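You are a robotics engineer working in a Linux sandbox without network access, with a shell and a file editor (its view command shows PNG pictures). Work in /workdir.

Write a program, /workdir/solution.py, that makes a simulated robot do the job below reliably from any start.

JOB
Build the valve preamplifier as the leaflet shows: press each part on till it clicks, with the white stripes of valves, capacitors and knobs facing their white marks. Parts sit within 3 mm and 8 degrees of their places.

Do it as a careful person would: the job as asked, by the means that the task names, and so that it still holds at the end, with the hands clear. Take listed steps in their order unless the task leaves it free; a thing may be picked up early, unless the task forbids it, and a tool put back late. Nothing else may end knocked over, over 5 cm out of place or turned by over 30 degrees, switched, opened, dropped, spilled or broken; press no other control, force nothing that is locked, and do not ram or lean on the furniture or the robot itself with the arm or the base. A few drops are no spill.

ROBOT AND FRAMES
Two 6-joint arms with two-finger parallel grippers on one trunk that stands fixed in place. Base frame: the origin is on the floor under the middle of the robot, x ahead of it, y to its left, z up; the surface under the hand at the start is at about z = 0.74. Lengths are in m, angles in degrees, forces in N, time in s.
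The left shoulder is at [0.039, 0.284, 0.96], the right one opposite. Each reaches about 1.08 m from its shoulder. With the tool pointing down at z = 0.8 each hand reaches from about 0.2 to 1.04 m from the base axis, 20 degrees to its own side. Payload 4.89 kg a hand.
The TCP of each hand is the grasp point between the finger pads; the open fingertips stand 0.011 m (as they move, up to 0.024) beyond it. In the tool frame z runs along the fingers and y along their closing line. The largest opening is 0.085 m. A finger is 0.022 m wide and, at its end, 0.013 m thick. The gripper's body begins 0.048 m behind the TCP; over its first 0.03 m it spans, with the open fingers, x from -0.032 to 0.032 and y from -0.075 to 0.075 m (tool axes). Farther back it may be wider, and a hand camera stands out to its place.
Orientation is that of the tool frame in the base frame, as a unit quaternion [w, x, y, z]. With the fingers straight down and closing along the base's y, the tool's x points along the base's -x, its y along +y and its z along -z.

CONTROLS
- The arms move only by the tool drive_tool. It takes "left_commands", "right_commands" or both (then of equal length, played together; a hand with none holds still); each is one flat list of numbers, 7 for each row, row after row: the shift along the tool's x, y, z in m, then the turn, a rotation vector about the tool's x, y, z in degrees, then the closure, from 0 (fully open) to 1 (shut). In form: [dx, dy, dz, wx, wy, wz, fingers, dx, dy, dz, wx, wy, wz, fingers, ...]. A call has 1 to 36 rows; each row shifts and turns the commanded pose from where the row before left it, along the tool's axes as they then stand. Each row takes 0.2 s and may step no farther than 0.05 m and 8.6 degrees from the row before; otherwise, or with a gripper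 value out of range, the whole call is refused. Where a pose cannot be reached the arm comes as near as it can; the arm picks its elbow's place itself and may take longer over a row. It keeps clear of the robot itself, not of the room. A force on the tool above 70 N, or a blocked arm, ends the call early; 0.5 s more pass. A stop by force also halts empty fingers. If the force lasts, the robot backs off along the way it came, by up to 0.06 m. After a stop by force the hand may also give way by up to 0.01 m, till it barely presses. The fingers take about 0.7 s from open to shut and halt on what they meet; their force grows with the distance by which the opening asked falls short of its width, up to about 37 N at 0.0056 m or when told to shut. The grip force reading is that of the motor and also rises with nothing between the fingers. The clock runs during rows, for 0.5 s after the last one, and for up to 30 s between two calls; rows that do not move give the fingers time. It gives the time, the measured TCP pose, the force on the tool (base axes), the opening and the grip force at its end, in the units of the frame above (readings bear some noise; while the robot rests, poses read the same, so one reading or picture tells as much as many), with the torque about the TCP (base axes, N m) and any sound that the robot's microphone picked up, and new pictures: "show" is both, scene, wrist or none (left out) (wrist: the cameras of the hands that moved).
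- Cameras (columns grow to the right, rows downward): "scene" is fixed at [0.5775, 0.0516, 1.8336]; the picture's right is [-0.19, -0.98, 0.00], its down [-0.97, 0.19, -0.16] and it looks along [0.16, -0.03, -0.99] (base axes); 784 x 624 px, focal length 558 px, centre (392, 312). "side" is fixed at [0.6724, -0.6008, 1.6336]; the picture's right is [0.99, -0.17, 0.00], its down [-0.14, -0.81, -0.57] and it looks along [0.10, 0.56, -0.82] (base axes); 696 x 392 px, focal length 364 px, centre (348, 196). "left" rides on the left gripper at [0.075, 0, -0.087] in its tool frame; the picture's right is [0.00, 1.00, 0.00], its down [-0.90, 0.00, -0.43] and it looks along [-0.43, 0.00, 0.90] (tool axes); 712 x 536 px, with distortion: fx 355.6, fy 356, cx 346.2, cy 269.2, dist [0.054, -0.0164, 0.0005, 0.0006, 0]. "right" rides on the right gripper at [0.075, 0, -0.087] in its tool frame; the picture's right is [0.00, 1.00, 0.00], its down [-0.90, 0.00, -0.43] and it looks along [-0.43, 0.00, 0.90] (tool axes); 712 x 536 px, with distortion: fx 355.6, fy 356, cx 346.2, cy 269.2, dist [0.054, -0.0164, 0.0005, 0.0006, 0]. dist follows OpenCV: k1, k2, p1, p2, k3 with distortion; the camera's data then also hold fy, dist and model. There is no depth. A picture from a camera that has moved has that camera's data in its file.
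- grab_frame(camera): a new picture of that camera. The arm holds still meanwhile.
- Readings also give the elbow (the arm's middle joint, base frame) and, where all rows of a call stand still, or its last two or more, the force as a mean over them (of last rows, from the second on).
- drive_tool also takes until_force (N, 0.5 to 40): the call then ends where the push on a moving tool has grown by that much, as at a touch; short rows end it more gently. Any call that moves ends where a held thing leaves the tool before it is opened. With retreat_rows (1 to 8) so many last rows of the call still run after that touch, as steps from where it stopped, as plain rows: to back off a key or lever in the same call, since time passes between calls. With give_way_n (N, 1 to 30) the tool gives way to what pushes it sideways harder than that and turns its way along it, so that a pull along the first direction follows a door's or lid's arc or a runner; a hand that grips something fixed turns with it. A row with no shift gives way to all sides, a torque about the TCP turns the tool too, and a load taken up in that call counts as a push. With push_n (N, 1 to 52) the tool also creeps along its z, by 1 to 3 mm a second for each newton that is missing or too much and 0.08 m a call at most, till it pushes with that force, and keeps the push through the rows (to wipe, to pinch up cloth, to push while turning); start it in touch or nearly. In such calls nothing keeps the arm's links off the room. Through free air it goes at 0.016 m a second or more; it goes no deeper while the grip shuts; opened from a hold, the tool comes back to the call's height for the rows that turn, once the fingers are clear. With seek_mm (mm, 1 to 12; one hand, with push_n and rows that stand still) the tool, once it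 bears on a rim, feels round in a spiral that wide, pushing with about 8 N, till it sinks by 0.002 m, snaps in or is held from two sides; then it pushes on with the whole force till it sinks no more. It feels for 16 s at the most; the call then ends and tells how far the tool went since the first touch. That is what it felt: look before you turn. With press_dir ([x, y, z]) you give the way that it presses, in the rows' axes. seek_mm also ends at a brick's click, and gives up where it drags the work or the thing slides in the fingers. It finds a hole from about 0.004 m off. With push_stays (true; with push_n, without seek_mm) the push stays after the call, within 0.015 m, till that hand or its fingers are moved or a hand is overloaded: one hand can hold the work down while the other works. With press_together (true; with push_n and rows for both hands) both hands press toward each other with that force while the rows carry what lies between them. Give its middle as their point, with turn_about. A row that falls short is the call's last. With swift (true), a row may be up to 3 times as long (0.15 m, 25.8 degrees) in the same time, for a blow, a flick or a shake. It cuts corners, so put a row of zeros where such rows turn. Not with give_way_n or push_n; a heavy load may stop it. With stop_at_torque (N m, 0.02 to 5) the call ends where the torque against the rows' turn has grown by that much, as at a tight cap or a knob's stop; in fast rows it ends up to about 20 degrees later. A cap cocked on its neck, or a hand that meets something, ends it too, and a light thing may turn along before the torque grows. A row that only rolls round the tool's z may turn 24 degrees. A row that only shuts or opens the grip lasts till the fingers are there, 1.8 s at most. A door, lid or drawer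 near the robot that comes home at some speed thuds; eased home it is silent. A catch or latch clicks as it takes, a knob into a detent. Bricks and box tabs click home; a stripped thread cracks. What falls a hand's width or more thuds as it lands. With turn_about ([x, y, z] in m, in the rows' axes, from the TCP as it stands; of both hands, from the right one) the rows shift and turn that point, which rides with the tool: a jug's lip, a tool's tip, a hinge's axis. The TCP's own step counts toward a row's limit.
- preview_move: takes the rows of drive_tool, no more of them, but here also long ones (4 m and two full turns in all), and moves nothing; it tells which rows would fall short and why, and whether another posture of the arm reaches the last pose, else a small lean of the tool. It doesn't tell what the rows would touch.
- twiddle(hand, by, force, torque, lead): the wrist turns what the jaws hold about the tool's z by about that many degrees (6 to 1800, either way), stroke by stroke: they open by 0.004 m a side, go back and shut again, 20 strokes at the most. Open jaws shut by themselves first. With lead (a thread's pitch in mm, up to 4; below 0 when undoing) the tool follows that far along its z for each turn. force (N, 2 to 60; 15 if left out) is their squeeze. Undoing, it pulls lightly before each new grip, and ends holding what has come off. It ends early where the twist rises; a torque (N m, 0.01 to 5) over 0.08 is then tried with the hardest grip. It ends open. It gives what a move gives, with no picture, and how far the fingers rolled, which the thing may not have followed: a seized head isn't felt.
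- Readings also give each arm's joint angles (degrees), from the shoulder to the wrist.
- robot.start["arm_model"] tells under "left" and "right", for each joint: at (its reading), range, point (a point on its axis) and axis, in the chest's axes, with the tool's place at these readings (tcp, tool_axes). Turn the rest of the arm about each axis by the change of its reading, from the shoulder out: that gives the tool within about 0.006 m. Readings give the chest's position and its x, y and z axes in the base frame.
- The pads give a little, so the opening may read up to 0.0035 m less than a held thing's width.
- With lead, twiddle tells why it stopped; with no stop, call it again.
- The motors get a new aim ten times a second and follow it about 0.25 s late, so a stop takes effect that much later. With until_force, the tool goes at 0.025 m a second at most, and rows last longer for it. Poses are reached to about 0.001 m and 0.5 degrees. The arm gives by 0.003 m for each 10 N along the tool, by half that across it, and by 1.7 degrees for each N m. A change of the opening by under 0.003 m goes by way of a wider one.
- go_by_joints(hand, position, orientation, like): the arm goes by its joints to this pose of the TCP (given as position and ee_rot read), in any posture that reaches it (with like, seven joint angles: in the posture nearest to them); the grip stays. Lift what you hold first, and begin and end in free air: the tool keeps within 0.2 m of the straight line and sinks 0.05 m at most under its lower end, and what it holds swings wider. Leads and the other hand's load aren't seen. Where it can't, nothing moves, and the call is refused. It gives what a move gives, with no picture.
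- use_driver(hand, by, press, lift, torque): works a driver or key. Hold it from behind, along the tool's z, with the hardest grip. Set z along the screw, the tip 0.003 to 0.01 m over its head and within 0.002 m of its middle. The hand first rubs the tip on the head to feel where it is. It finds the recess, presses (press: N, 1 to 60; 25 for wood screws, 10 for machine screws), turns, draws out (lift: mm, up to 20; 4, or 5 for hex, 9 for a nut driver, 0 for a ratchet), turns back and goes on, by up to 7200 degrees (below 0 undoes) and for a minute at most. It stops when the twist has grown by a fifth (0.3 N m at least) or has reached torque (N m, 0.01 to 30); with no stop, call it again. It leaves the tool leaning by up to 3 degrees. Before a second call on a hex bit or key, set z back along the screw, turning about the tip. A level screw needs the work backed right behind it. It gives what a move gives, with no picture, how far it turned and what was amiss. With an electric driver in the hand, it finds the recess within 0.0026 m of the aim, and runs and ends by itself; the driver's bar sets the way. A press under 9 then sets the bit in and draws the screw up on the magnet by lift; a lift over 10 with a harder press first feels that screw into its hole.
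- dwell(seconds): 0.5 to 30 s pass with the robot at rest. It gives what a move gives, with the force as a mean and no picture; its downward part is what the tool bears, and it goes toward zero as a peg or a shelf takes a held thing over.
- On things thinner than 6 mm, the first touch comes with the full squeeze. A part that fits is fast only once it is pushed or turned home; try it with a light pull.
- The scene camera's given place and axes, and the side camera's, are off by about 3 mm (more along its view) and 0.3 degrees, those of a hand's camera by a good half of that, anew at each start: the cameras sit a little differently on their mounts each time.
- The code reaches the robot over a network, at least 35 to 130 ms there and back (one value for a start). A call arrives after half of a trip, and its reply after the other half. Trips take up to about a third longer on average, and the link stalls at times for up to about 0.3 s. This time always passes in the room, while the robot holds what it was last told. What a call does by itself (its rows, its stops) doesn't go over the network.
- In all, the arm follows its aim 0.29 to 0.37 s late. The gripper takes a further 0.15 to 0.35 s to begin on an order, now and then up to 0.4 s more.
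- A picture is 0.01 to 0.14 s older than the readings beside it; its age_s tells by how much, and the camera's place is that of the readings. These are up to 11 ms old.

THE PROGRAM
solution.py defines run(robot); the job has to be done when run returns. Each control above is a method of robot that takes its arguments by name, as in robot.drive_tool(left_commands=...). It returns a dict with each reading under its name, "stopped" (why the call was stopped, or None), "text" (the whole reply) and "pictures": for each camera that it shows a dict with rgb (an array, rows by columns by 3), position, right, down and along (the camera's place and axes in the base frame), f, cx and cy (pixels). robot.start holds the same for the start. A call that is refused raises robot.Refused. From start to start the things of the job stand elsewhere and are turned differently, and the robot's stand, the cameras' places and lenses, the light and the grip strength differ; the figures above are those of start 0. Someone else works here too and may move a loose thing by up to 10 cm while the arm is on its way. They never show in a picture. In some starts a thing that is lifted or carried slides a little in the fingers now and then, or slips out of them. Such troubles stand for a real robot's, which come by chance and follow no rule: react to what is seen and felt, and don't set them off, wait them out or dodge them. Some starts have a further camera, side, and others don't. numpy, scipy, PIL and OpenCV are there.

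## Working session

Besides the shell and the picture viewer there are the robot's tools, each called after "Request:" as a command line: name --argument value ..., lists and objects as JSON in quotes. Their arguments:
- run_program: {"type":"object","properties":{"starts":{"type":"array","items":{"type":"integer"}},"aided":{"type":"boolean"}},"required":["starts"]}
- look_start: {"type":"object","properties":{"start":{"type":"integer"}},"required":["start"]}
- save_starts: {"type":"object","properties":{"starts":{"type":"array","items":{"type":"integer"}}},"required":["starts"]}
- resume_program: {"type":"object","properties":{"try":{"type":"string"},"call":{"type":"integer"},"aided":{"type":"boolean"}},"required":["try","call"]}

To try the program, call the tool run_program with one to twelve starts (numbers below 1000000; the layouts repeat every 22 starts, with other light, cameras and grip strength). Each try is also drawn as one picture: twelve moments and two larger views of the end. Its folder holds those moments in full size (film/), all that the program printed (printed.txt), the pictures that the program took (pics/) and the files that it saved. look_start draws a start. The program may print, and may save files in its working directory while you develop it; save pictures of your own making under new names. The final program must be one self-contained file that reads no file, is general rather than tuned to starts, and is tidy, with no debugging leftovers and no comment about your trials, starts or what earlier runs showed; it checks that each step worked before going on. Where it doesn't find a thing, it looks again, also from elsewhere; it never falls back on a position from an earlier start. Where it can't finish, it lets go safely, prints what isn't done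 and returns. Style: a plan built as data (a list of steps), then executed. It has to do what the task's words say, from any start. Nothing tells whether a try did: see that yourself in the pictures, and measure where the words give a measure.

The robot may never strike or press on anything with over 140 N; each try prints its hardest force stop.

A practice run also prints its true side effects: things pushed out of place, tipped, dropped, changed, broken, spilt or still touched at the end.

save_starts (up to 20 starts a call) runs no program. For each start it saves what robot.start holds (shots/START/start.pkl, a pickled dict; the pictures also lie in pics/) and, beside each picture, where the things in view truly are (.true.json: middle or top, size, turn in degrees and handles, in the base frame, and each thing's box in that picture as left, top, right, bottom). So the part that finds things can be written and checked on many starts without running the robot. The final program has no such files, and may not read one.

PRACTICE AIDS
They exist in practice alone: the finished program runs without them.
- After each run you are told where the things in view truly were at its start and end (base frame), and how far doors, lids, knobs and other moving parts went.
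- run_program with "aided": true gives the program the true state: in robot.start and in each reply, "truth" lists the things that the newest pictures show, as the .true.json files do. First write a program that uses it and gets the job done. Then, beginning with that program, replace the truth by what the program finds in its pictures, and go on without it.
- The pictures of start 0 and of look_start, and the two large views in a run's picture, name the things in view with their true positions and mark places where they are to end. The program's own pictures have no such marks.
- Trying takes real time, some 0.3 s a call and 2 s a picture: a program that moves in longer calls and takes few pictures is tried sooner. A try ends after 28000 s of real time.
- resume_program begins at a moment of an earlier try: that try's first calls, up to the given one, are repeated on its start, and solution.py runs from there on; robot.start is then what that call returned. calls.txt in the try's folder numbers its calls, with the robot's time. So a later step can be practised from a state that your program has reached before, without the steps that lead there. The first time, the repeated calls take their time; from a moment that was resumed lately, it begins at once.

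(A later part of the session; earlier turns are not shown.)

```bash
cd /workdir; cat src/s4_finders.py src/s5_bench.py
```

```text
# ------------------------------------------------------------------ finding the big things

def find_table(view):
    """The table's top as a solid. Its front edge is the line at which the wood begins most sharply."""
    step, best = 0.005, (-np.inf, None)
    grid = np.pad(square_grid(0.7, step), ((0, 0), (0, 0), (0, 1)))[:, 90:191]
    for yaw in np.arange(-15.0, 15.1, 1.0):
        frame = pose_at([0.6, 0.0, TABLE], turn(Z, yaw))
        seen = view.sees(apply(frame, grid))
        wood = (sample(view.likeness('wood'), view.project(apply(frame, grid))) * seen).sum(axis=0) / (seen.sum(axis=0) + 20)
        rise = np.convolve(wood, np.r_[np.ones(6), -np.ones(6)], 'valid')
        if rise.max() > best[0]:
            best = rise.max(), frame @ pose_at([grid[0, rise.argmax() + 6, 0] - step / 2 + TABLE_HALF[0], 0.0, 0.0])
    return Solid(best[1], TABLE_HALF, -0.1, 0.1)


def table_mask(view, table):
    """The pixels that show the table, or may show something that stands on it."""
    pixels = np.stack(np.meshgrid(*(np.arange(1.5, size, 4.0) for size in view.size)), axis=-1)
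    mask = np.any([table.distance(view.on_level(pixels, TABLE + height)) < 0.02 for height in (0.0, 0.06)], axis=0)
    return cv2.resize(mask.astype(np.float32), tuple(view.size), interpolation=cv2.INTER_NEAREST) * view.usable


def find_furnishing(view, kind, table, old=None):
    """The chassis, the board or the leaflet: the rectangle of its size that best holds its colour.

    Where it was seen before and still fits there, the old sighting stands.
    """
    likeness = view.likeness(kind.colour) * (view.usable if kind is LEAFLET else table_mask(view, table))
    size = int(2 * kind.half[1] * view.scale(view.on_level(view.middle, TABLE)))
    if kind is LEAFLET:
        likeness = cv2.morphologyEx(likeness, cv2.MORPH_CLOSE, np.ones((5, 5)))
        for contour in cv2.findContours((likeness > 0.5).astype(np.uint8), cv2.RETR_EXTERNAL, cv2.CHAIN_APPROX_SIMPLE)[0]:
            cv2.fillPoly(likeness, [contour], 1.0)
    peak = cv2.minMaxLoc(cv2.blur(likeness, (size, size), borderType=cv2.BORDER_CONSTANT))[3]
    lean = LEAFLET_LEAN if kind is LEAFLET else 0.0
    stance = pose_at(kind.half[1] * np.sin(np.radians(lean)) * Z, turn(X, lean))
    grid = square_grid(kind.half[0] + 0.016, 0.008).reshape(-1, 2)
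    over = (np.abs(grid) - kind.half).max(axis=1)
    is_used = (over < 0.016) & ((over > -0.024) | (np.arange(len(grid)) % 3 == 0))
    face, is_inner = apply(stance, np.c_[grid, np.full(len(grid), kind.height)][is_used]), over[is_used] < 0.0
    score, place, yaw = 0.0, view.on_level(np.array(peak), TABLE + face[:, 2].mean()) - face[:, 2].mean() * Z, -90.0
    for step, spread, count in ((0.024, 36.0 if lean else 90.0, 19), (0.009, 9.0, 7), (0.003, 3.0, 7)):
        places, tries = place + np.pad(square_grid(3.5 * step, step).reshape(-1, 2), ((0, 0), (0, 1))), []
        for angle in yaw + np.linspace(-spread, spread, count):
            points = face @ turn(Z, angle).T + places[:, None]
            seen, values = view.sees(points), sample(likeness, view.project(points))
            inner, border = ((values * seen)[:, part].sum(axis=1) / (seen[:, part].sum(axis=1) + 10)
                             for part in (is_inner, ~is_inner))
            best = np.argmax(inner - 0.5 * border)
            tries.append(((inner - 0.5 * border)[best], places[best], angle))
        score, place, yaw = max(tries, key=lambda item: item[0])
    if score < 0.3:
        return old
    fits = [snap_to_edges(view, kind, pose_at(place, turn(Z, yaw + flip)) @ stance, LEVEL_FREEDOM)
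            for flip in ((0.0,) if lean else (0.0, 180.0))]
    if old:
        score, pose = min(fits, key=lambda fit: difference(fit[1], old.pose)[1])
        if difference(pose, old.pose)[0] < 0.012 or snap_to_edges(view, kind, old.pose, 0.3 * LEVEL_FREEDOM)[0] > score - 0.05:
            old.seen_from = min(old.seen_from, length(place - view.eye))
            return old
        fits = [(score, pose)]
    elif kind is CHASSIS:
        back_row = [[x, BACK_ROW + y, SOCKET_TOP] for x in np.arange(-0.135, 0.135, 0.004) for y in (-0.008, 0.008)]
        fits = [(-sample(likeness, view.project(apply(pose, back_row))).mean(), pose) for _, pose in fits]
    return Thing(kind, max(fits, key=lambda fit: fit[0])[1], length(place - view.eye))


# ------------------------------------------------------------------ the chassis's print and holes

def landmarks():
    """Rows of: place on the chassis, sign of its contrast, half its window, least and greatest area."""
    dot, hole, mark = (-1.0, 0.0045, 1.5e-6, 9e-6), (-1.0, 0.0042, 4e-6, 20e-6), (1.0, 0.009, 30e-6, 60e-6)
    rows = []
    for step in PLAN:
        seat = np.array(step.seat)
        if step.kind is VALVE:
            rows.append((seat[0], 0.0226, DECK + 0.0003, *mark))
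            rows += [(*(seat + [x, y, 0.0]), *hole) for x, y in ((0.007, 0), (-0.007, 0), (0, 0.0055), (0, -0.0085))]
        elif step.kind in (RED_KNOB, BLACK_KNOB):
            rows.append((seat[0], -0.0314, DECK + 0.0003, *mark))
            rows += [(*(seat + 0.021 * radial(BACK + 27.0 * n))[:2], DECK, *dot) for n in range(-5, 6) if n]
    return np.array(rows)


LANDMARKS = landmarks()


def landmarks_in_sight(view, pose, solids):
    points = apply(pose, LANDMARKS[:, :3])
    rims = points[:, None] + 0.7 * LANDMARKS[:, 4, None, None] * radial([0.0, 90.0, 180.0, 270.0]) + 0.001 * Z
    way = view.eye - points
    return np.all(view.sees(rims, solids), axis=1) & (way[:, 2] / length(way) ** 2 * view.focal[0] > 700.0)


def align_landmarks(view, pose, solids, reach):
    """The chassis's pose within a reach at which most landmarks fall on spots of their kind."""
    chosen = LANDMARKS[landmarks_in_sight(view, pose, solids)]
    if len(chosen) < 5:
        return pose
    logs, middle = np.log(view.rgb.mean(axis=2) + 10.0), apply(pose, chosen[:, :3]).mean(axis=0)
    blur = 0.001 * view.scale(middle)
    spots = np.clip(cv2.GaussianBlur(logs, (0, 0), blur) - cv2.GaussianBlur(logs, (0, 0), 3 * blur), -0.08, 0.08)
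    shifts = np.pad(square_grid(reach, 0.001).reshape(-1, 2), ((0, 0), (0, 1)))
    best = -np.inf, pose
    for yaw in np.linspace(-1.0, 1.0, 7) * reach / 0.35:
        turned = twisted(pose, np.r_[np.zeros(5), yaw], middle)
        scores = sample(spots, view.project(apply(turned, chosen[:, :3]) + shifts[:, None])) @ chosen[:, 3]
        if scores.max() > best[0]:
            best = scores.max(), shifted(turned, shifts[scores.argmax()])
    return best[1]


def spot_landmarks(view, pose, solids):
    """Landmarks found near where the pose puts them: their places on the chassis and in the picture."""
    step, grey, places, pixels = 0.0002, view.rgb.mean(axis=2), [], []
    for *place, sign, reach, least, most in LANDMARKS[landmarks_in_sight(view, pose, solids)]:
        grid = view.project(apply(pose, place + np.pad(square_grid(reach, step), ((0, 0), (0, 0), (0, 1)))))
        patch = sample(grey, grid)
        contrast = sign * (patch - np.median(patch))
        if contrast.max() < 10.0:
            continue
        _, labels, stats, _ = cv2.connectedComponentsWithStats((contrast > 0.5 * contrast.max()).astype(np.uint8))
        spot = labels == 1 + np.argmax(stats[1:, cv2.CC_STAT_AREA])
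        if least < spot.sum() * step ** 2 < most and spot.sum() == spot[1:-1, 1:-1].sum():
            places.append(place)
            pixels.append(grid[spot].mean(axis=0))
    return np.reshape(places, (-1, 3)), np.reshape(pixels, (-1, 2))


def fit_chassis(views, pose, solids, mount=None, reach=0.004):
    """The chassis's pose from its landmarks in a hand camera's views, and that camera's mount.

    Without a mount given, it is worked out too. The pose is None where too few landmarks fit.
    """
    is_free, mount = mount is None, np.zeros(6) if mount is None else mount
    guesses = [align_landmarks(view, pose, solids, reach) for view in views]
    pose = guesses[0]
    for _ in range(2):
        spots = [spot_landmarks(view, guess, solids) for view, guess in zip(views, guesses)]
        if min(len(places) for places, _ in spots) < 5:
            return None, mount

        def moved(values):
            return spun(shifted(pose, [0.001 * values[0], 0.001 * values[1], 0.0]), 0.5 * values[2])

        def misses(values):
            for view in views:
                view.remount(0.001 * values[3:] if is_free else mount)
            return np.concatenate([(view.project(apply(moved(values), places)) - pixels).ravel()
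                                   for view, (places, pixels) in zip(views, spots)] + [0.1 * values])

        values = least_squares(misses, np.r_[np.zeros(3), 1000 * mount][:9 if is_free else 3],
                               loss='soft_l1', f_scale=0.3).x
        errors = length(misses(values)[:-len(values)].reshape(-1, 2))
        pose, mount = moved(values), 0.001 * values[3:] if is_free else mount
        guesses = [pose] * len(views)
    expected = sum(landmarks_in_sight(view, pose, solids).sum() for view in views)
    return (pose if np.sum(errors < 1.0) >= max(5, 0.4 * expected) else None), mount


# ------------------------------------------------------------------ finding the parts

NEW, FOUND, LOST = 0.62, 0.52, 0.42      # the matches at which a part is believed, confirmed and given up


def resting_poses(kind, place):
    """The ways in which a part may rest with its middle over a point of a level surface, and how unlikely each is."""
    yaws = np.arange(0.0, 180.0, 15.0)
    standing = [0.0] if kind.is_round else yaws
    poses = [(pose_at(place + kind.pins * Z, turn(Z, yaw)), 0.0) for yaw in standing if kind is not CAPACITOR]
    if kind.pins and kind is not VALVE:
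        poses += [(pose_at(place + kind.height * Z, turn(Z, yaw) @ DOWNWARD), 0.12) for yaw in standing]
    for roll, yaw in itertools.product((0,) if kind.is_round else (0, 1), np.r_[yaws, yaws + 180.0] if kind is VALVE else yaws):
        rotation = turn(Z, yaw) @ turn(Y, 90.0) @ turn(Z, 90.0 * roll)
        poses.append((pose_at(place + kind.half[roll] * Z - rotation[:, 2] * kind.height / 2, rotation),
                      0.0 if kind is CAPACITOR else 0.1))
    return poses


def holes_of(board):
    return [apply(board.pose, [x, y, BOARD.height]) for x, y, _ in BOARD_HOLES] if board else []


def guesses_at(view, kind, pixel, slabs):
    """Poses of a part that would show at this pixel, on the table or on a slab, and how unlikely each is."""
    guesses = []
    for slab in (None, *slabs):
        for pose, penalty in resting_poses(kind, (TABLE + (slab.kind.height if slab else 0.0)) * Z):
            middle = apply(pose, [0.0, 0.0, kind.height / 2])
            place = view.on_level(pixel, middle[2])
            under = [other for other in slabs if other.is_under(place)]
            if under == ([slab] if slab else []):
                guesses.append((shifted(pose, place - middle), penalty + (0.05 if slab else 0.0)))
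    return guesses


def seeds_of(view, kind, free):
    """Middles of those patches of a part's colour that are about its size."""
    likeness = np.maximum(view.likeness(kind.colour), (kind is BLACK_KNOB) * view.likeness(kind.second_colour))
    patches = (likeness * free > 0.5).astype(np.uint8)
    gap = 2 * int(0.004 * view.scale(view.on_level(view.middle, TABLE))) + 1
    patches = cv2.morphologyEx(patches, cv2.MORPH_CLOSE, cv2.getStructuringElement(cv2.MORPH_ELLIPSE, (gap, gap)))
    count, labels, stats, middles = cv2.connectedComponentsWithStats(patches)
    seeds = []
    for index in range(1, count):
        left, top, width, height, area = stats[index]
        scale = view.scale(view.on_level(middles[index], TABLE + kind.height / 2))
        share = area / (2 * kind.half[0] * max(kind.height, 2 * kind.half[0]) * scale ** 2)
        is_cut = min(left, top, *(view.size - [left + width, top + height])) == 0
        if 0.06 < share < (1.5 if is_cut else 5.0):
            pixels = np.argwhere(labels == index)[:, ::-1].astype(np.float32)
            seeds.append(middles[index])
            if share > 1.0:
                way = np.linalg.svd(pixels - middles[index], full_matrices=False)[2][0]
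                along = (pixels - middles[index]) @ way
                seeds += [pixels[along * side > 0.25 * along.std()].mean(axis=0) for side in (-1, 1)]
    return seeds


def evenness(view, kind, pose):
    """How plain the middle of a part looks, from 0 to 1: a knob is plain, a valve's glass glitters."""
    centre = apply(pose, [0.0, 0.0, kind.height - (VALVE_GLASS if kind is VALVE else 0.0)])
    disc = square_grid(1.0, 0.125).reshape(-1, 2)
    pixels = view.project(centre) + disc[length(disc) < 1.0] * 0.0105 * view.scale(centre)
    logs = np.log(sample(view.rgb, pixels).mean(axis=1) + 15.0)
    return ramp(-np.median(np.abs(logs - np.median(logs))), -0.16, -0.07)


def settle(view, kind, pose, solids):
    """Fits a pose that is nearly right; tells how well the part then matches."""
    score, pose = snap_to_edges(view, kind, pose, LEVEL_FREEDOM, solids)
    if kind.colour == 'dark' and pose[2, 2] > 0.98:
        score -= 0.25 * abs(evenness(view, kind, pose) - (kind is BLACK_KNOB))
    return score, pose


def find_parts(view, kind, free, slabs, solids, odds):
    """Parts of one kind where the picture is free, in poses no more unlikely than 'odds': (match, kind, pose)."""
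    groups = [(guesses_at(view, kind, pixel, slabs), 1.1 * kind.half[0]) for pixel in seeds_of(view, kind, free)]
    for slab in slabs:
        for hole in holes_of(slab) if slab.kind is BOARD and kind.pins else ():
            if sample(free, view.project(hole + kind.height / 2 * Z)) > 0.5 and view.sees(hole[None])[0]:
                yaws = [0.0] if kind.is_round else np.arange(0.0, 180.0, 15.0)
                groups.append(([(pose_at(hole, turn(Z, yaw)), 0.0) for yaw in yaws], 0.008))
    found = []
    for guesses, reach in groups:
        tries = [(*search(view, kind, pose, reach, solids), penalty) for pose, penalty in guesses if penalty <= odds]
        for score, pose, penalty in sorted(tries, key=lambda item: item[2] - item[0])[:2]:
            if score > 0.35:
                score, pose = settle(view, kind, pose, solids)
                hidden = 1.0 - Outline(view, kind, pose, solids).share
                found.append((score - penalty - 0.5 * max(hidden - 0.15, 0.0), kind, pose))
    return found


def turn_in_hand(view, kind, pose):
    """By how much a held part has turned from this pose, as far as its stripe shows; it may also hang lower."""
    slides = [pose @ pose_at(-drop * Z) for drop in np.arange(-0.003, 0.018, 0.001)]
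    nearest = max(slides, key=lambda slide: match(view, kind, Outline(view, kind, slide))[0])
    freedom = np.vstack([pose[:3, :3] * [0.0007, 0.0007, 0.002], np.zeros((3, 3))])
    score, shown = snap_to_edges(view, kind, nearest, freedom, ranges=(8, 6, 4, 3, 2))
    angle = stripe_angle(view, kind, shown, [])[0] if score > FOUND else None
    if angle is None or (kind.pins and abs(wrapped(angle - bearing(local(shown, view.eye)))) > 45.0):
        return 0.0
    return wrapped(angle)
# ------------------------------------------------------------------ what is known of the table

class Bench:
    """The things on the table, as last seen."""

    def __init__(self):
        self.chassis = self.board = self.leaflet = self.table = self.overview = None
        self.loose, self.done, self.phantoms = [], [], []
        self.held = None

    def seat(self, step):
        return self.chassis.pose @ pose_at(step.seat, turn(Z, step.faces))

    def slabs(self):
        return [slab for slab in (self.chassis, self.board) if slab]

    def solids(self, *without):
        mounted = [Thing(step.kind, self.seat(step)) for step in self.done]
        things = [*self.slabs(), self.leaflet, *mounted, *self.loose]
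        return solids_of(thing for thing in things if thing and thing not in without)

    def loose_of(self, kind):
        return [part for part in self.loose if part.kind is kind]

    def missing(self, kind):
        known = [*self.loose, *self.done, *([self.held] if self.held else [])]
        return sum(step.kind is kind for step in PLAN) - sum(item.kind is kind for item in known)

    def find_furnishings(self, view):
        """Finds the table, the chassis, the board and the leaflet."""
        self.overview, self.table = view, self.table or find_table(view)
        self.chassis = find_furnishing(view, CHASSIS, self.table, self.chassis)
        self.board = find_furnishing(view, BOARD, self.table, self.board)
        self.leaflet = find_furnishing(view, LEAFLET, self.table, self.leaflet)

    def observe(self, view, is_thorough=False):
        """Brings the loose parts up to date from a view, and looks there for those that are missing.

        A thorough look also considers parts that have fallen over.
        """
        self.revisit_board(view)
        free = table_mask(view, self.table)
        shown = [self.revisit(view, part) for part in sorted(self.loose, key=lambda part: length(part.centre - view.eye))]
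        if any(self.missing(kind) > 0 for kind in KINDS):
            for solid in self.solids(self.board, *self.loose) + solids_of(filter(None, shown)) + view.screens:
                view.blot(free, solid.skin(0.02), 0.002 * view.scale(solid.centre))
            for odds in (0.0, 1.0)[:1 + is_thorough]:
                self.discover(view, free, odds)

    def revisit_board(self, view):
        """Refines the board's pose from a close view, or marks the board as lost."""
        board, solids = self.board, self.solids(self.board)
        distance = length(board.centre - view.eye) if board else np.inf
        share = Outline(view, BOARD, board.pose, solids).share if distance < 0.40 else 0.0
        if share > 0.35:
            pose = search(view, BOARD, board.pose, 0.010, solids)[1]
            score, pose = snap_to_edges(view, BOARD, pose, LEVEL_FREEDOM, solids, (6.0, 4.0, 3.0, 2.0, 1.5))
            if score < FOUND:
                board.seen_from = np.inf
            elif share > 0.5 and distance < 1.25 * board.seen_from:
                board.pose, board.seen_from = pose, distance

    def revisit(self, view, part):
        """Checks a part against a view; gives it as that view shows it, or None if it is gone."""
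        kind, distance, solids = part.kind, length(part.centre - view.eye), self.solids(part, self.board)
        share = Outline(view, kind, part.pose, solids).share
        is_overview = view.eye[2] > TABLE + 0.7
        if share < 0.55 or (distance > 0.38 and not is_overview):
            return part
        spread = part.spread + view.spread(part.centre) + 0.001 ** 2 * np.eye(2)
        is_vague = max(distance, part.seen_from) > 0.5 and not (kind.is_round and part.is_upright)
        tries = [search(view, kind, twisted(part.pose, np.r_[np.zeros(5), np.radians(yaw)], part.centre), 0.012, solids, spread)
                 for yaw in ((-12.0, -6.0, 0.0, 6.0, 12.0) if is_vague else (0.0,))]
        score, pose = settle(view, kind, max(tries, key=lambda item: item[0])[1], solids)
        if distance < CLOSE and (score < FOUND or not part.is_upright):
            free_score, free_pose = snap_to_edges(view, kind, pose, FULL_FREEDOM, solids, (8, 6, 4, 3, 2, 2, 1.5))
            if free_score > max(score + 0.08, 0.75) and not Thing(kind, free_pose).is_upright:
                score, pose = free_score, free_pose
        if score < LOST and share > 0.8:
            self.loose.remove(part)
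            if part.seen_from > 0.5 and not is_overview:
                self.phantoms.append(part)
            return None
        shown = Thing(kind, pose, distance, view.spread(part.centre) / share ** 4)
        if score > FOUND and not is_overview:
            if strangeness(shown.centre - part.centre, spread) > 4.0 and share > 0.8:
                part.forget()
            blend(part, shown)
            if distance < CLOSE:
                read_marks(view, part, pose, solids)
        return shown

    def discover(self, view, free, odds):
        for colour in dict.fromkeys(kind.colour for kind in KINDS):
            kinds = [kind for kind in KINDS if kind.colour == colour]
            if all(self.missing(kind) <= 0 for kind in kinds):
                continue
            solids = self.solids(self.board)
            found = [fit for kind in kinds for fit in find_parts(view, kind, free, self.slabs(), solids, odds)]
            for score, kind, pose in sorted(found, key=lambda fit: -fit[0]):
                part = Thing(kind, pose)
                part.seen_from, part.spread = length(part.centre - view.eye), view.spread(part.centre)
                if score > NEW and sample(free, view.project(part.centre)) > 0.5 and self.has_room_for(part):
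                    self.loose.append(part)
                    view.blot(free, part.solids()[0].skin(0.01), 0.002 * view.scale(part.centre))
                    if part.seen_from < CLOSE:
                        read_marks(view, part, pose, solids)

    def has_room_for(self, part):
        """Whether a newly seen part can be real. A close look outvotes a far one."""
        axis = apply(part.pose, np.linspace(0.25, 0.75, 3)[:, None] * part.kind.height * Z)
        if self.table.distance(part.centre) > 0.02:
            return False
        if any(solid.distance(axis).min() < 0.4 * min(part.kind.half[0], 0.015) for solid in self.solids()):
            return False
        if part.seen_from > 0.5 and any(old.kind is part.kind and length(old.centre - part.centre) < 0.01 for old in self.phantoms):
            return False
        if self.missing(part.kind) <= 0:
            rivals = [other for other in self.loose if other.kind is part.kind and other.seen_from > 0.5]
            if part.seen_from > CLOSE or not rivals:
                return False
            self.loose = [other for other in self.loose if other not in rivals]
        return True


def blend(part, shown):
    """Moves a part toward where a view shows it, as far as that view is the surer."""
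    gain = part.spread @ np.linalg.inv(part.spread + shown.spread)
    centre = part.centre + np.r_[gain @ (shown.centre - part.centre)[:2], 0.0]
    if shown.seen_from < 1.25 * part.seen_from:
        part.pose, centre[2] = shown.pose, shown.centre[2]
    part.pose = shifted(part.pose, centre - part.centre)
    part.spread = part.spread - gain @ part.spread + 0.0005 ** 2 * np.eye(2)
    part.seen_from = min(part.seen_from, shown.seen_from)


def read_marks(view, part, pose, solids):
    """Turns a part's frame so that it agrees with the end and the stripe that the view shows at this pose."""
    kind = part.kind
    if not part.knows_top:
        verdict = end_verdict(view, kind, pose, solids)
        if verdict is False:
            part.pose, pose = (frame @ pose_at(kind.height * Z, DOWNWARD) for frame in (part.pose, pose))
        part.knows_top = verdict is not None
    angle, blank = stripe_angle(view, kind, pose, solids) if kind.is_marked else (0.0, [])
    part.blank_sides += blank
    if angle is not None:
        part.pose, part.knows_face = spun(part.pose, angle), True
        part.knows_top |= kind in (RED_KNOB, BLACK_KNOB)
```

```bash
cd /workdir; cat src/s6_planner.py
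```

```text
# ------------------------------------------------------------------ choosing grips and routes

HOVER = 0.10          # the hand comes down on a place from this high, and leaves it so
SLACK = 0.009         # the fingers open by this much more than a part is wide
REGRIP = 3.0          # the cost of setting a part down on the way
AWKWARD = 5.0         # the least cost of a grip on a part's ends


@dataclass(frozen=True)
class Grip:
    tool: np.ndarray       # the tool's pose in the part's frame
    width: float


@dataclass(frozen=True)
class Leg:
    """One carry: from where a part is to its seat, or to a resting place on the way there."""
    part: Thing
    hand: str
    grip: Grip
    goal: np.ndarray
    is_last: bool
    cost: float


def side_grips(kind):
    """Grips across a part, with the pads flat on its sides: (tool pose in its frame, width, cost)."""
    azimuths = range(0, 360, 15 if kind.is_round else 90)
    for (height, depth, cost), azimuth, tilt in itertools.product(kind.grips, azimuths, range(-135, 136, 15)):
        width, rotation = 2 * kind.half[azimuth % 180 == 0], turn(Z, azimuth) @ DOWNWARD @ turn(Y, tilt)
        yield (pose_at(height * Z + (depth - fingertip(width)) * rotation[:, 2], rotation), width,
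               cost + 0.5 * min(abs(tilt) / 45.0, 2.0) ** 2)


def end_grips(kind):
    """Grips on both ends of a part that lies with its x down, square or askew, for one that has no room at its sides."""
    span = kind.height + kind.pins
    for (depth, cost), lean, flip, skew, aside in itertools.product(
            ((0.008, 0.0), (0.005, 0.5), (0.003, 1.5)), np.arange(-55.0, 56.0, 5.0), (1, -1),
            np.arange(-24.0, 25.0, 8.0), (-0.003, 0.0, 0.003)):
        width = span + (0.002 if skew else 0.0)
        rotation = turn(X, skew) @ np.stack([cross(flip * Z, radial(lean)), flip * Z, radial(lean)], axis=1)
        offset = rotation @ [aside, 0.0, depth - fingertip(width)]
        yield pose_at((kind.height - span / 2) * Z + offset, rotation), width, AWKWARD + cost + 200.0 * abs(aside) + (skew / 16.0) ** 2


@lru_cache(maxsize=None)
def grips_of(kind):
    """All grips that leave the part clear of the gripper's links, as arrays of tool poses, widths and costs."""
    body, grips = Solid(np.eye(4), kind.half, 0.0, kind.height, kind.is_round), []
    for tool, width, cost in itertools.chain(side_grips(kind), end_grips(kind) if kind is CAPACITOR else ()):
        centres, radii = hand_balls(round(width, 3), round(fingertip(width), 4))
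        behind = centres[:, 2] < fingertip(width) - 0.040
        if np.min(body.distance(apply(tool, centres[behind])) - radii[behind]) > 0.0005:
            grips.append((tool, width, cost))
    return tuple(np.array(column) for column in zip(*grips))


def access_costs(hand, tools, width, solids, own):
    """What it costs to come down to each tool pose with open fingers; infinite where the hand cannot."""
    costs = np.full(len(tools), np.inf)
    lifts = np.array([0.0, HOVER, 0.02, 0.05])
    alive = np.nonzero(tools[:, 2, 2] < -0.15)[0]
    for lift in lifts[:2]:
        alive = alive[within_limits(inverse_kinematics(hand, shifted(tools[alive], lift * Z)))]
    costs[alive] = 0.0
    for lift in lifts:
        if not len(alive):
            break
        poses = shifted(tools[alive], lift * Z)
        joints = inverse_kinematics(hand, poses)
        centres, radii = robot_balls(hand, poses, joints, width + SLACK, fingertip(width))
        is_pad = radii == 0.0
        gaps = np.minimum(clearance(centres[:, is_pad], radii[is_pad], solids, 0.008),
                          clearance(centres[:, ~is_pad], radii[~is_pad], solids + own_body(hand), 0.011) - 0.003)
        cost = 3.0 * (1.0 - gaps / 0.008) ** 2 + 0.04 * np.maximum(30.0 - joints[:, 2], 0.0) + 0.002 * np.abs(joints[:, 5])
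        cost[(gaps < 0.0015) | (clearance(centres, radii, own, 0.001) < 0.001)] = np.inf
        costs[alive] = np.maximum(costs[alive], cost)
        alive = alive[np.isfinite(cost)]
    return costs


def is_accessible(hand, tool, width, solids):
    return np.isfinite(access_costs(hand, tool[None], width, solids, [])[0])


def grip_costs(kind, poses, solids, wanted):
    """The cost of each wanted grip, with each hand, on a part at each of these poses, which differ only in yaw."""
    grips, widths, _ = grips_of(kind)
    costs = np.full((len(poses), len(SIDES), len(grips)), np.inf)
    own = Thing(kind, poses[0]).solids() if len(poses) == 1 or (kind.is_round and poses[0][2, 2] > 0.98) else ()
    for width in np.unique(widths[wanted]):
        chosen = wanted & (widths == width)
        tools = (np.array(poses)[:, None] @ grips[chosen]).reshape(-1, 4, 4)
        keys = np.round(tools[:, :3].reshape(-1, 12), 4) @ np.sqrt(np.arange(2.0, 14.0)) ** np.pi
        _, firsts, copies = np.unique(keys, return_index=True, return_inverse=True)
        for index, hand in enumerate(SIDES):
            costs[:, index, chosen] = access_costs(hand, tools[firsts], width, solids, own)[copies].reshape(len(poses), -1)
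    return costs.reshape(len(poses), -1)


def level_spin(part):
    """The spin that makes a lying round part's y level, so that one of its grips is level too."""
    return bearing(-part.pose[2, :3]) if part.kind.is_round and abs(part.pose[2, 2]) < 0.98 else 0.0


def pick_costs(part, solids):
    """The cost of each grip, with each hand, on a part where it is. Awkward grips count only if no other is cheap."""
    own_costs, poses = grips_of(part.kind)[2], [spun(part.pose, level_spin(part))]
    for limit in (AWKWARD, np.inf):
        costs = grip_costs(part.kind, poses, solids, own_costs < limit)[0] + np.tile(own_costs, len(SIDES))
        if costs.min() < AWKWARD or own_costs.max() < limit:
            break
    return costs


def free_spots(bench, solids, count=8):
    """Roomy places on the bare table, well apart and away from its edge."""
    grid = np.array([(x, y, TABLE) for x in np.arange(0.62, 0.96, 0.02) for y in np.arange(-0.56, 0.57, 0.02)])
    discs = bench.overview.project(grid[:, None] + np.vstack([0.045 * RING[::6], 0.02 * RING[::12]]))
    is_bare = (np.all(sample(bench.overview.likeness('green'), discs) < 0.5, axis=1)
               & np.all((discs > 0) & (discs < bench.overview.size), axis=(1, 2)))
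    room = np.min([solid.distance(grid + 0.01 * Z) for solid in solids], axis=0)
    merit = np.minimum(room, 0.085) - 0.25 * (grid[:, 0] - 0.62) - 0.04 * np.abs(grid[:, 1])
    merit[(bench.table.distance(grid) > -0.07) | ~is_bare | (room < 0.045)] = -np.inf
    spots = []
    while len(spots) < count and np.isfinite(merit.max()):
        spots.append(grid[merit.argmax()])
        merit[length(grid - spots[-1]) < 0.11] = -np.inf
    return spots


def resting_places(bench, part, solids):
    """Groups of poses in which a part can be set down; those of a group differ only in yaw."""
    kind, yaws = part.kind, turn(Z, np.arange(0.0, 360.0, 15.0))
    spots = free_spots(bench, solids)
    if kind is CAPACITOR:
        feet = [hole for hole, (_, _, radius) in zip(holes_of(bench.board), BOARD_HOLES)
                if radius < kind.half[0] - 0.001 and all(solid.distance(hole + 0.026 * Z) > 0.02 for solid in solids)]
    else:
        feet = [spot + kind.pins * Z for spot in spots]
    groups = [pose_at(foot, yaws) for foot in feet]
    if not part.is_upright:
        lying = yaws @ turn(Y, 90.0)
        groups += [pose_at(spot + kind.half[0] * Z - lying[:, :, 2] * kind.height / 2, lying) for spot in spots]
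    return groups


def plan_leg(bench, part, step, bound=np.inf, is_early=False):
    """The first carry of the cheapest route to the step's seat; None if there is none under the bound.

    A part that is moved early only goes to a place where the finished build would leave it in reach.
    """
    kind, spin, solids = part.kind, level_spin(part), bench.solids(part)
    grips, widths, own_costs = grips_of(kind)
    start = pick_costs(part, solids)
    if start.min() >= bound:
        return None
    wanted = own_costs < AWKWARD
    wanted[np.argsort(start)[:4] % len(grips)] = True
    own_costs = np.tile(own_costs, len(SIDES))
    seats = spun(bench.seat(step), [spin] if kind.is_marked else np.arange(0.0, 360.0, 15.0 if kind.is_round else 180.0))
    seat_costs = grip_costs(kind, seats, solids, wanted)
    if kind is CAPACITOR:
        is_unseen = np.abs(wrapped(bearing(grips[:, :3, :3] @ CAMERA_SEAT + grips[:, :3, 3]) + spin)) > 40.0
        seat_costs += 0.6 * np.tile(is_unseen, len(SIDES))
    finish = seat_costs.min(axis=0)
    direct = finish if (part.knows_face or not kind.is_marked) and not is_early else np.full(len(start), np.inf)
    via, places, rests = np.full(len(start), np.inf), np.zeros((0, 4, 4)), np.zeros((0, len(start)))
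    ideal = start.min() + REGRIP + np.min(own_costs + finish)
    if is_early:
        solids = solids + part.solids() + solids_of(Thing(later.kind, bench.seat(later)) for later in PLAN)
    for group in resting_places(bench, part, solids) if ideal < min(bound, np.min(start + direct)) else ():
        places, rests = np.concatenate([places, group]), np.vstack([rests, grip_costs(kind, group, solids, wanted)])
        extra = REGRIP + 2.0 * (places[:, 2, 2] < 0.9)
        if kind.is_marked and not part.knows_face:
            extra = extra + 0.7 * (1.0 + places[:, 0, 0])
        for _ in range(3):
            totals = rests + (extra + np.min(rests + own_costs + np.minimum(finish, via), axis=1))[:, None]
            via = totals.min(axis=0)
        if np.min(start + via) < ideal + 1.5 + 0.01 * len(places):
            break
    costs = start + np.minimum(direct, via)
    best = np.argmin(costs)
    if costs[best] >= bound:
        return None
    hand, index = divmod(best, len(grips))
    is_last = direct[best] <= via[best]
    goal = seats[seat_costs[:, best].argmin()] if is_last else places[totals[:, best].argmin()]
    grip = Grip(spun(np.eye(4), spin) @ grips[index], widths[index])
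    return Leg(part, list(SIDES)[hand], grip, spun(goal, -spin), is_last, costs[best])


def best_leg(bench, parts, step):
    best = None
    for part in sorted(parts, key=lambda part: (not part.is_upright, part.setbacks)):
        leg = plan_leg(bench, part, step, best.cost + 2.0 * (best.part.setbacks - part.setbacks) if best else np.inf)
        best = leg or best
    return best


def early_leg(bench, part):
    step = next(step for step in PLAN if step.kind is part.kind and step not in bench.done)
    return plan_leg(bench, part, step, is_early=True)


def shut_in_by(bench, step, chosen):
    """The loose parts near a step's seat that are awkward to grip, or would be much harder to grip with it done."""
    newcomer, solids = Thing(step.kind, bench.seat(step)), bench.solids(*bench.loose)
    for part in bench.loose:
        if part is not chosen and length(part.centre - newcomer.centre) < 0.25:
            limit = np.clip(pick_costs(part, solids).min() + 1.5, 3.5, AWKWARD)
            if pick_costs(part, solids + newcomer.solids()).min() > limit:
                yield part


def in_the_way_of(bench, part):
    """The loose parts round one that cannot be gripped because of them, the most hindering first."""
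    others = [other for other in bench.loose if other is not part and length(other.centre - part.centre) < 0.16]
    if not np.isfinite(pick_costs(part, bench.solids(part, *others)).min()):
        return []
    return sorted(others, key=lambda other: (pick_costs(part, bench.solids(part, other)).min(),
                                             length(other.centre - part.centre)))


def choose_leg(bench, parts, step):
    """The next carry for a step: one of these parts, or first a part that is or would be in the way."""
    leg = best_leg(bench, parts, step)
    if leg is None:
        others = (other for part in parts for other in in_the_way_of(bench, part))
    else:
        others = shut_in_by(bench, step, leg.part) if leg.is_last else ()
    leg = next(filter(None, (early_leg(bench, other) for other in others)), leg)
    if leg is None:
        raise Setback(f'no grip brings a {step.kind.name} to its seat')
    return leg


# ------------------------------------------------------------------ choosing where to look from

LOOK_TURNS = np.array([turn(Z, yaw) @ DOWNWARD @ turn(Y, tilt) @ turn(X, lean) for yaw in range(0, 360, 20)
                       for tilt in range(-75, 31, 15) for lean in (-25, 0, 25)])
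LOW_AIR = Solid(pose_at([1.0, 0.0, TABLE]), (0.45, 1.0), 0.0, 0.07)      # where an unknown thing might stand


def look_poses(hand, target, distances, solids):
    """Tool poses from which the hand's camera looks at a point: poses, joint angles and the camera's places."""
    tools = np.concatenate([pose_at(target - LOOK_TURNS @ (CAMERA_SEAT + distance * CAMERA_AXIS), LOOK_TURNS)
                            for distance in distances])
    joints = inverse_kinematics(hand, tools)
    usable = within_limits(joints) & (joints[:, 2] > 20.0) & (tools[:, 2, :3] @ CAMERA_AXIS < -0.45)
    if usable.any():
        balls = robot_balls(hand, tools[usable], joints[usable], FULL_OPENING)
        usable[usable] = clearance(*balls, [*solids, *own_body(hand), LOW_AIR]) > 0.02
    tools = tools[usable]
    return tools, joints[usable], tools[:, :3, 3] + tools[:, :3, :3] @ CAMERA_SEAT


def open_questions(part):
    """Points of a part, with their normals, whose sight would tell what is still unknown about it."""
    kind, points, normals = part.kind, [], []
    if not part.knows_top and kind not in (VALVE, SHIELD):
        points += [kind.height * Z, 0.0 * Z] * 6
        normals += [Z, -Z] * 6
    if not part.knows_face and kind.is_marked:
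        if kind in (RED_KNOB, BLACK_KNOB) or (kind is CAPACITOR and part.is_upright):
            sides, height = [Z], kind.height
        else:
            sides, height = unseen_sides(part), 0.011 if kind is VALVE else 0.03
        points += [height * Z + side * [*kind.half, 0.0] for side in sides]
        normals += list(sides)
    points, normals = np.reshape(points, (-1, 3)), np.reshape(normals, (-1, 3))
    return apply(part.pose, points + 0.001 * normals), normals @ part.pose[:3, :3].T


def unseen_sides(part):
    """Directions round a part, in its frame, from which it has not yet been searched for its stripe."""
    sides = RING[::2]
    if not part.blank_sides:
        return sides
    return sides[(sides @ part.pose[:3, :3].T @ np.transpose(part.blank_sides)).max(axis=1) < np.cos(np.radians(4.0))]


def plan_look(bench, part, postures):
    """The hand and tool pose that best show a part and what is unknown about it; None if none would help."""
    solids = bench.solids(part)
    near = [solid for solid in solids if solid.distance(part.centre) < 0.12]
    points, normals = open_questions(part)
    skin = part.solids()[0].skin(0.03)
    best = None
    for hand, (posture, is_active) in postures.items():
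        tools, joints, eyes = look_poses(hand, part.centre, (0.17, 0.21, 0.25), solids + part.solids())
        ways = unit(eyes[:, None] - points)
        telling = ramp(np.sum(ways * normals, axis=-1), 0.3, 0.6)
        effort = (np.abs(joints - posture).max(axis=1) / 150.0 + 0.6 * (not is_active)
                  + 10.0 * length(eyes - part.centre) + 1.5 * (1.0 - unit(eyes - part.centre)[:, 2]))
        for eye in part.looks:
            effort += 5.0 * ramp(-angle_between(eyes - part.centre, eye - part.centre), -35.0, -10.0)
        gains = 10.0 * telling.sum(axis=1) / max(telling.shape[1], 1)
        for index in np.argsort(effort - gains)[:120]:
            if best and gains[index] - effort[index] < best[0]:
                break
            hidden = np.zeros(len(points) + len(skin), bool)
            for solid in near:
                hidden |= solid.hides(eyes[index], np.vstack([points, skin + 0.002 * Z]))
            gain = 10.0 * (telling[index] @ ~hidden[:len(points)]) / max(len(points), 1)
            merit = gain - effort[index] - 6.0 * hidden[len(points):].mean()
            if (gain > 0.5 or part.seen_from > CLOSE) and (best is None or merit > best[0]):
                best = merit, hand, tools[index], eyes[index]
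    return best and best[1:]


# ------------------------------------------------------------------ paths through free air

def smoothstep(value):
    value = np.clip(value, 0.0, 1.0)
    return value * value * (3.0 - 2.0 * value)


def plan_path(hand, start, goal, width, solids, load=None):
    """Tool poses from one pose to another, by the joints, raised or drawn in where things are in the way."""
    first, last = inverse_kinematics(hand, start), inverse_kinematics(hand, goal)
    share, best, solids = np.linspace(0.0, 1.0, 61)[:, None], None, solids + own_body(hand)
    for rise, draw in ((0, 0), (3, 0), (6, 0), (10, 0), (5, 15), (15, 0), (10, 30), (20, 20)):
        delay = 0.12 if rise else 0.0
        detour = np.array([0.0, -rise - 0.55 * draw, draw, -rise + 0.45 * draw, 0.0, 0.0])
        joints = (first + (last - first) * smoothstep((share - delay) / (1.0 - 2.0 * delay))
                  + detour * smoothstep(np.minimum(share, 1.0 - share) / 0.3))
        tools = forward_kinematics(hand, joints)[0]
        centres, radii = robot_balls(hand, tools, joints, width)
        if load is not None:
            centres = np.concatenate([centres, load @ np.swapaxes(tools[:, :3, :3], 1, 2) + tools[:, None, :3, 3]], axis=1)
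            radii = np.concatenate([radii, np.zeros(len(load))])
        gaps = clearance(centres, radii, [*solids, LOW_AIR])
        shortfall = min(0.02, gaps[0] - 0.002, gaps[-1] - 0.002) - gaps.min()
        if best is None or shortfall < best[0]:
            best = shortfall, joints, clearance(centres, radii, solids)[1:].min() - min(gaps[0], 0.002)
        if shortfall <= 0.0:
            break
    if best[2] < 0.0:
        raise Setback('there is no free way for the arm')
    return best[1]
```

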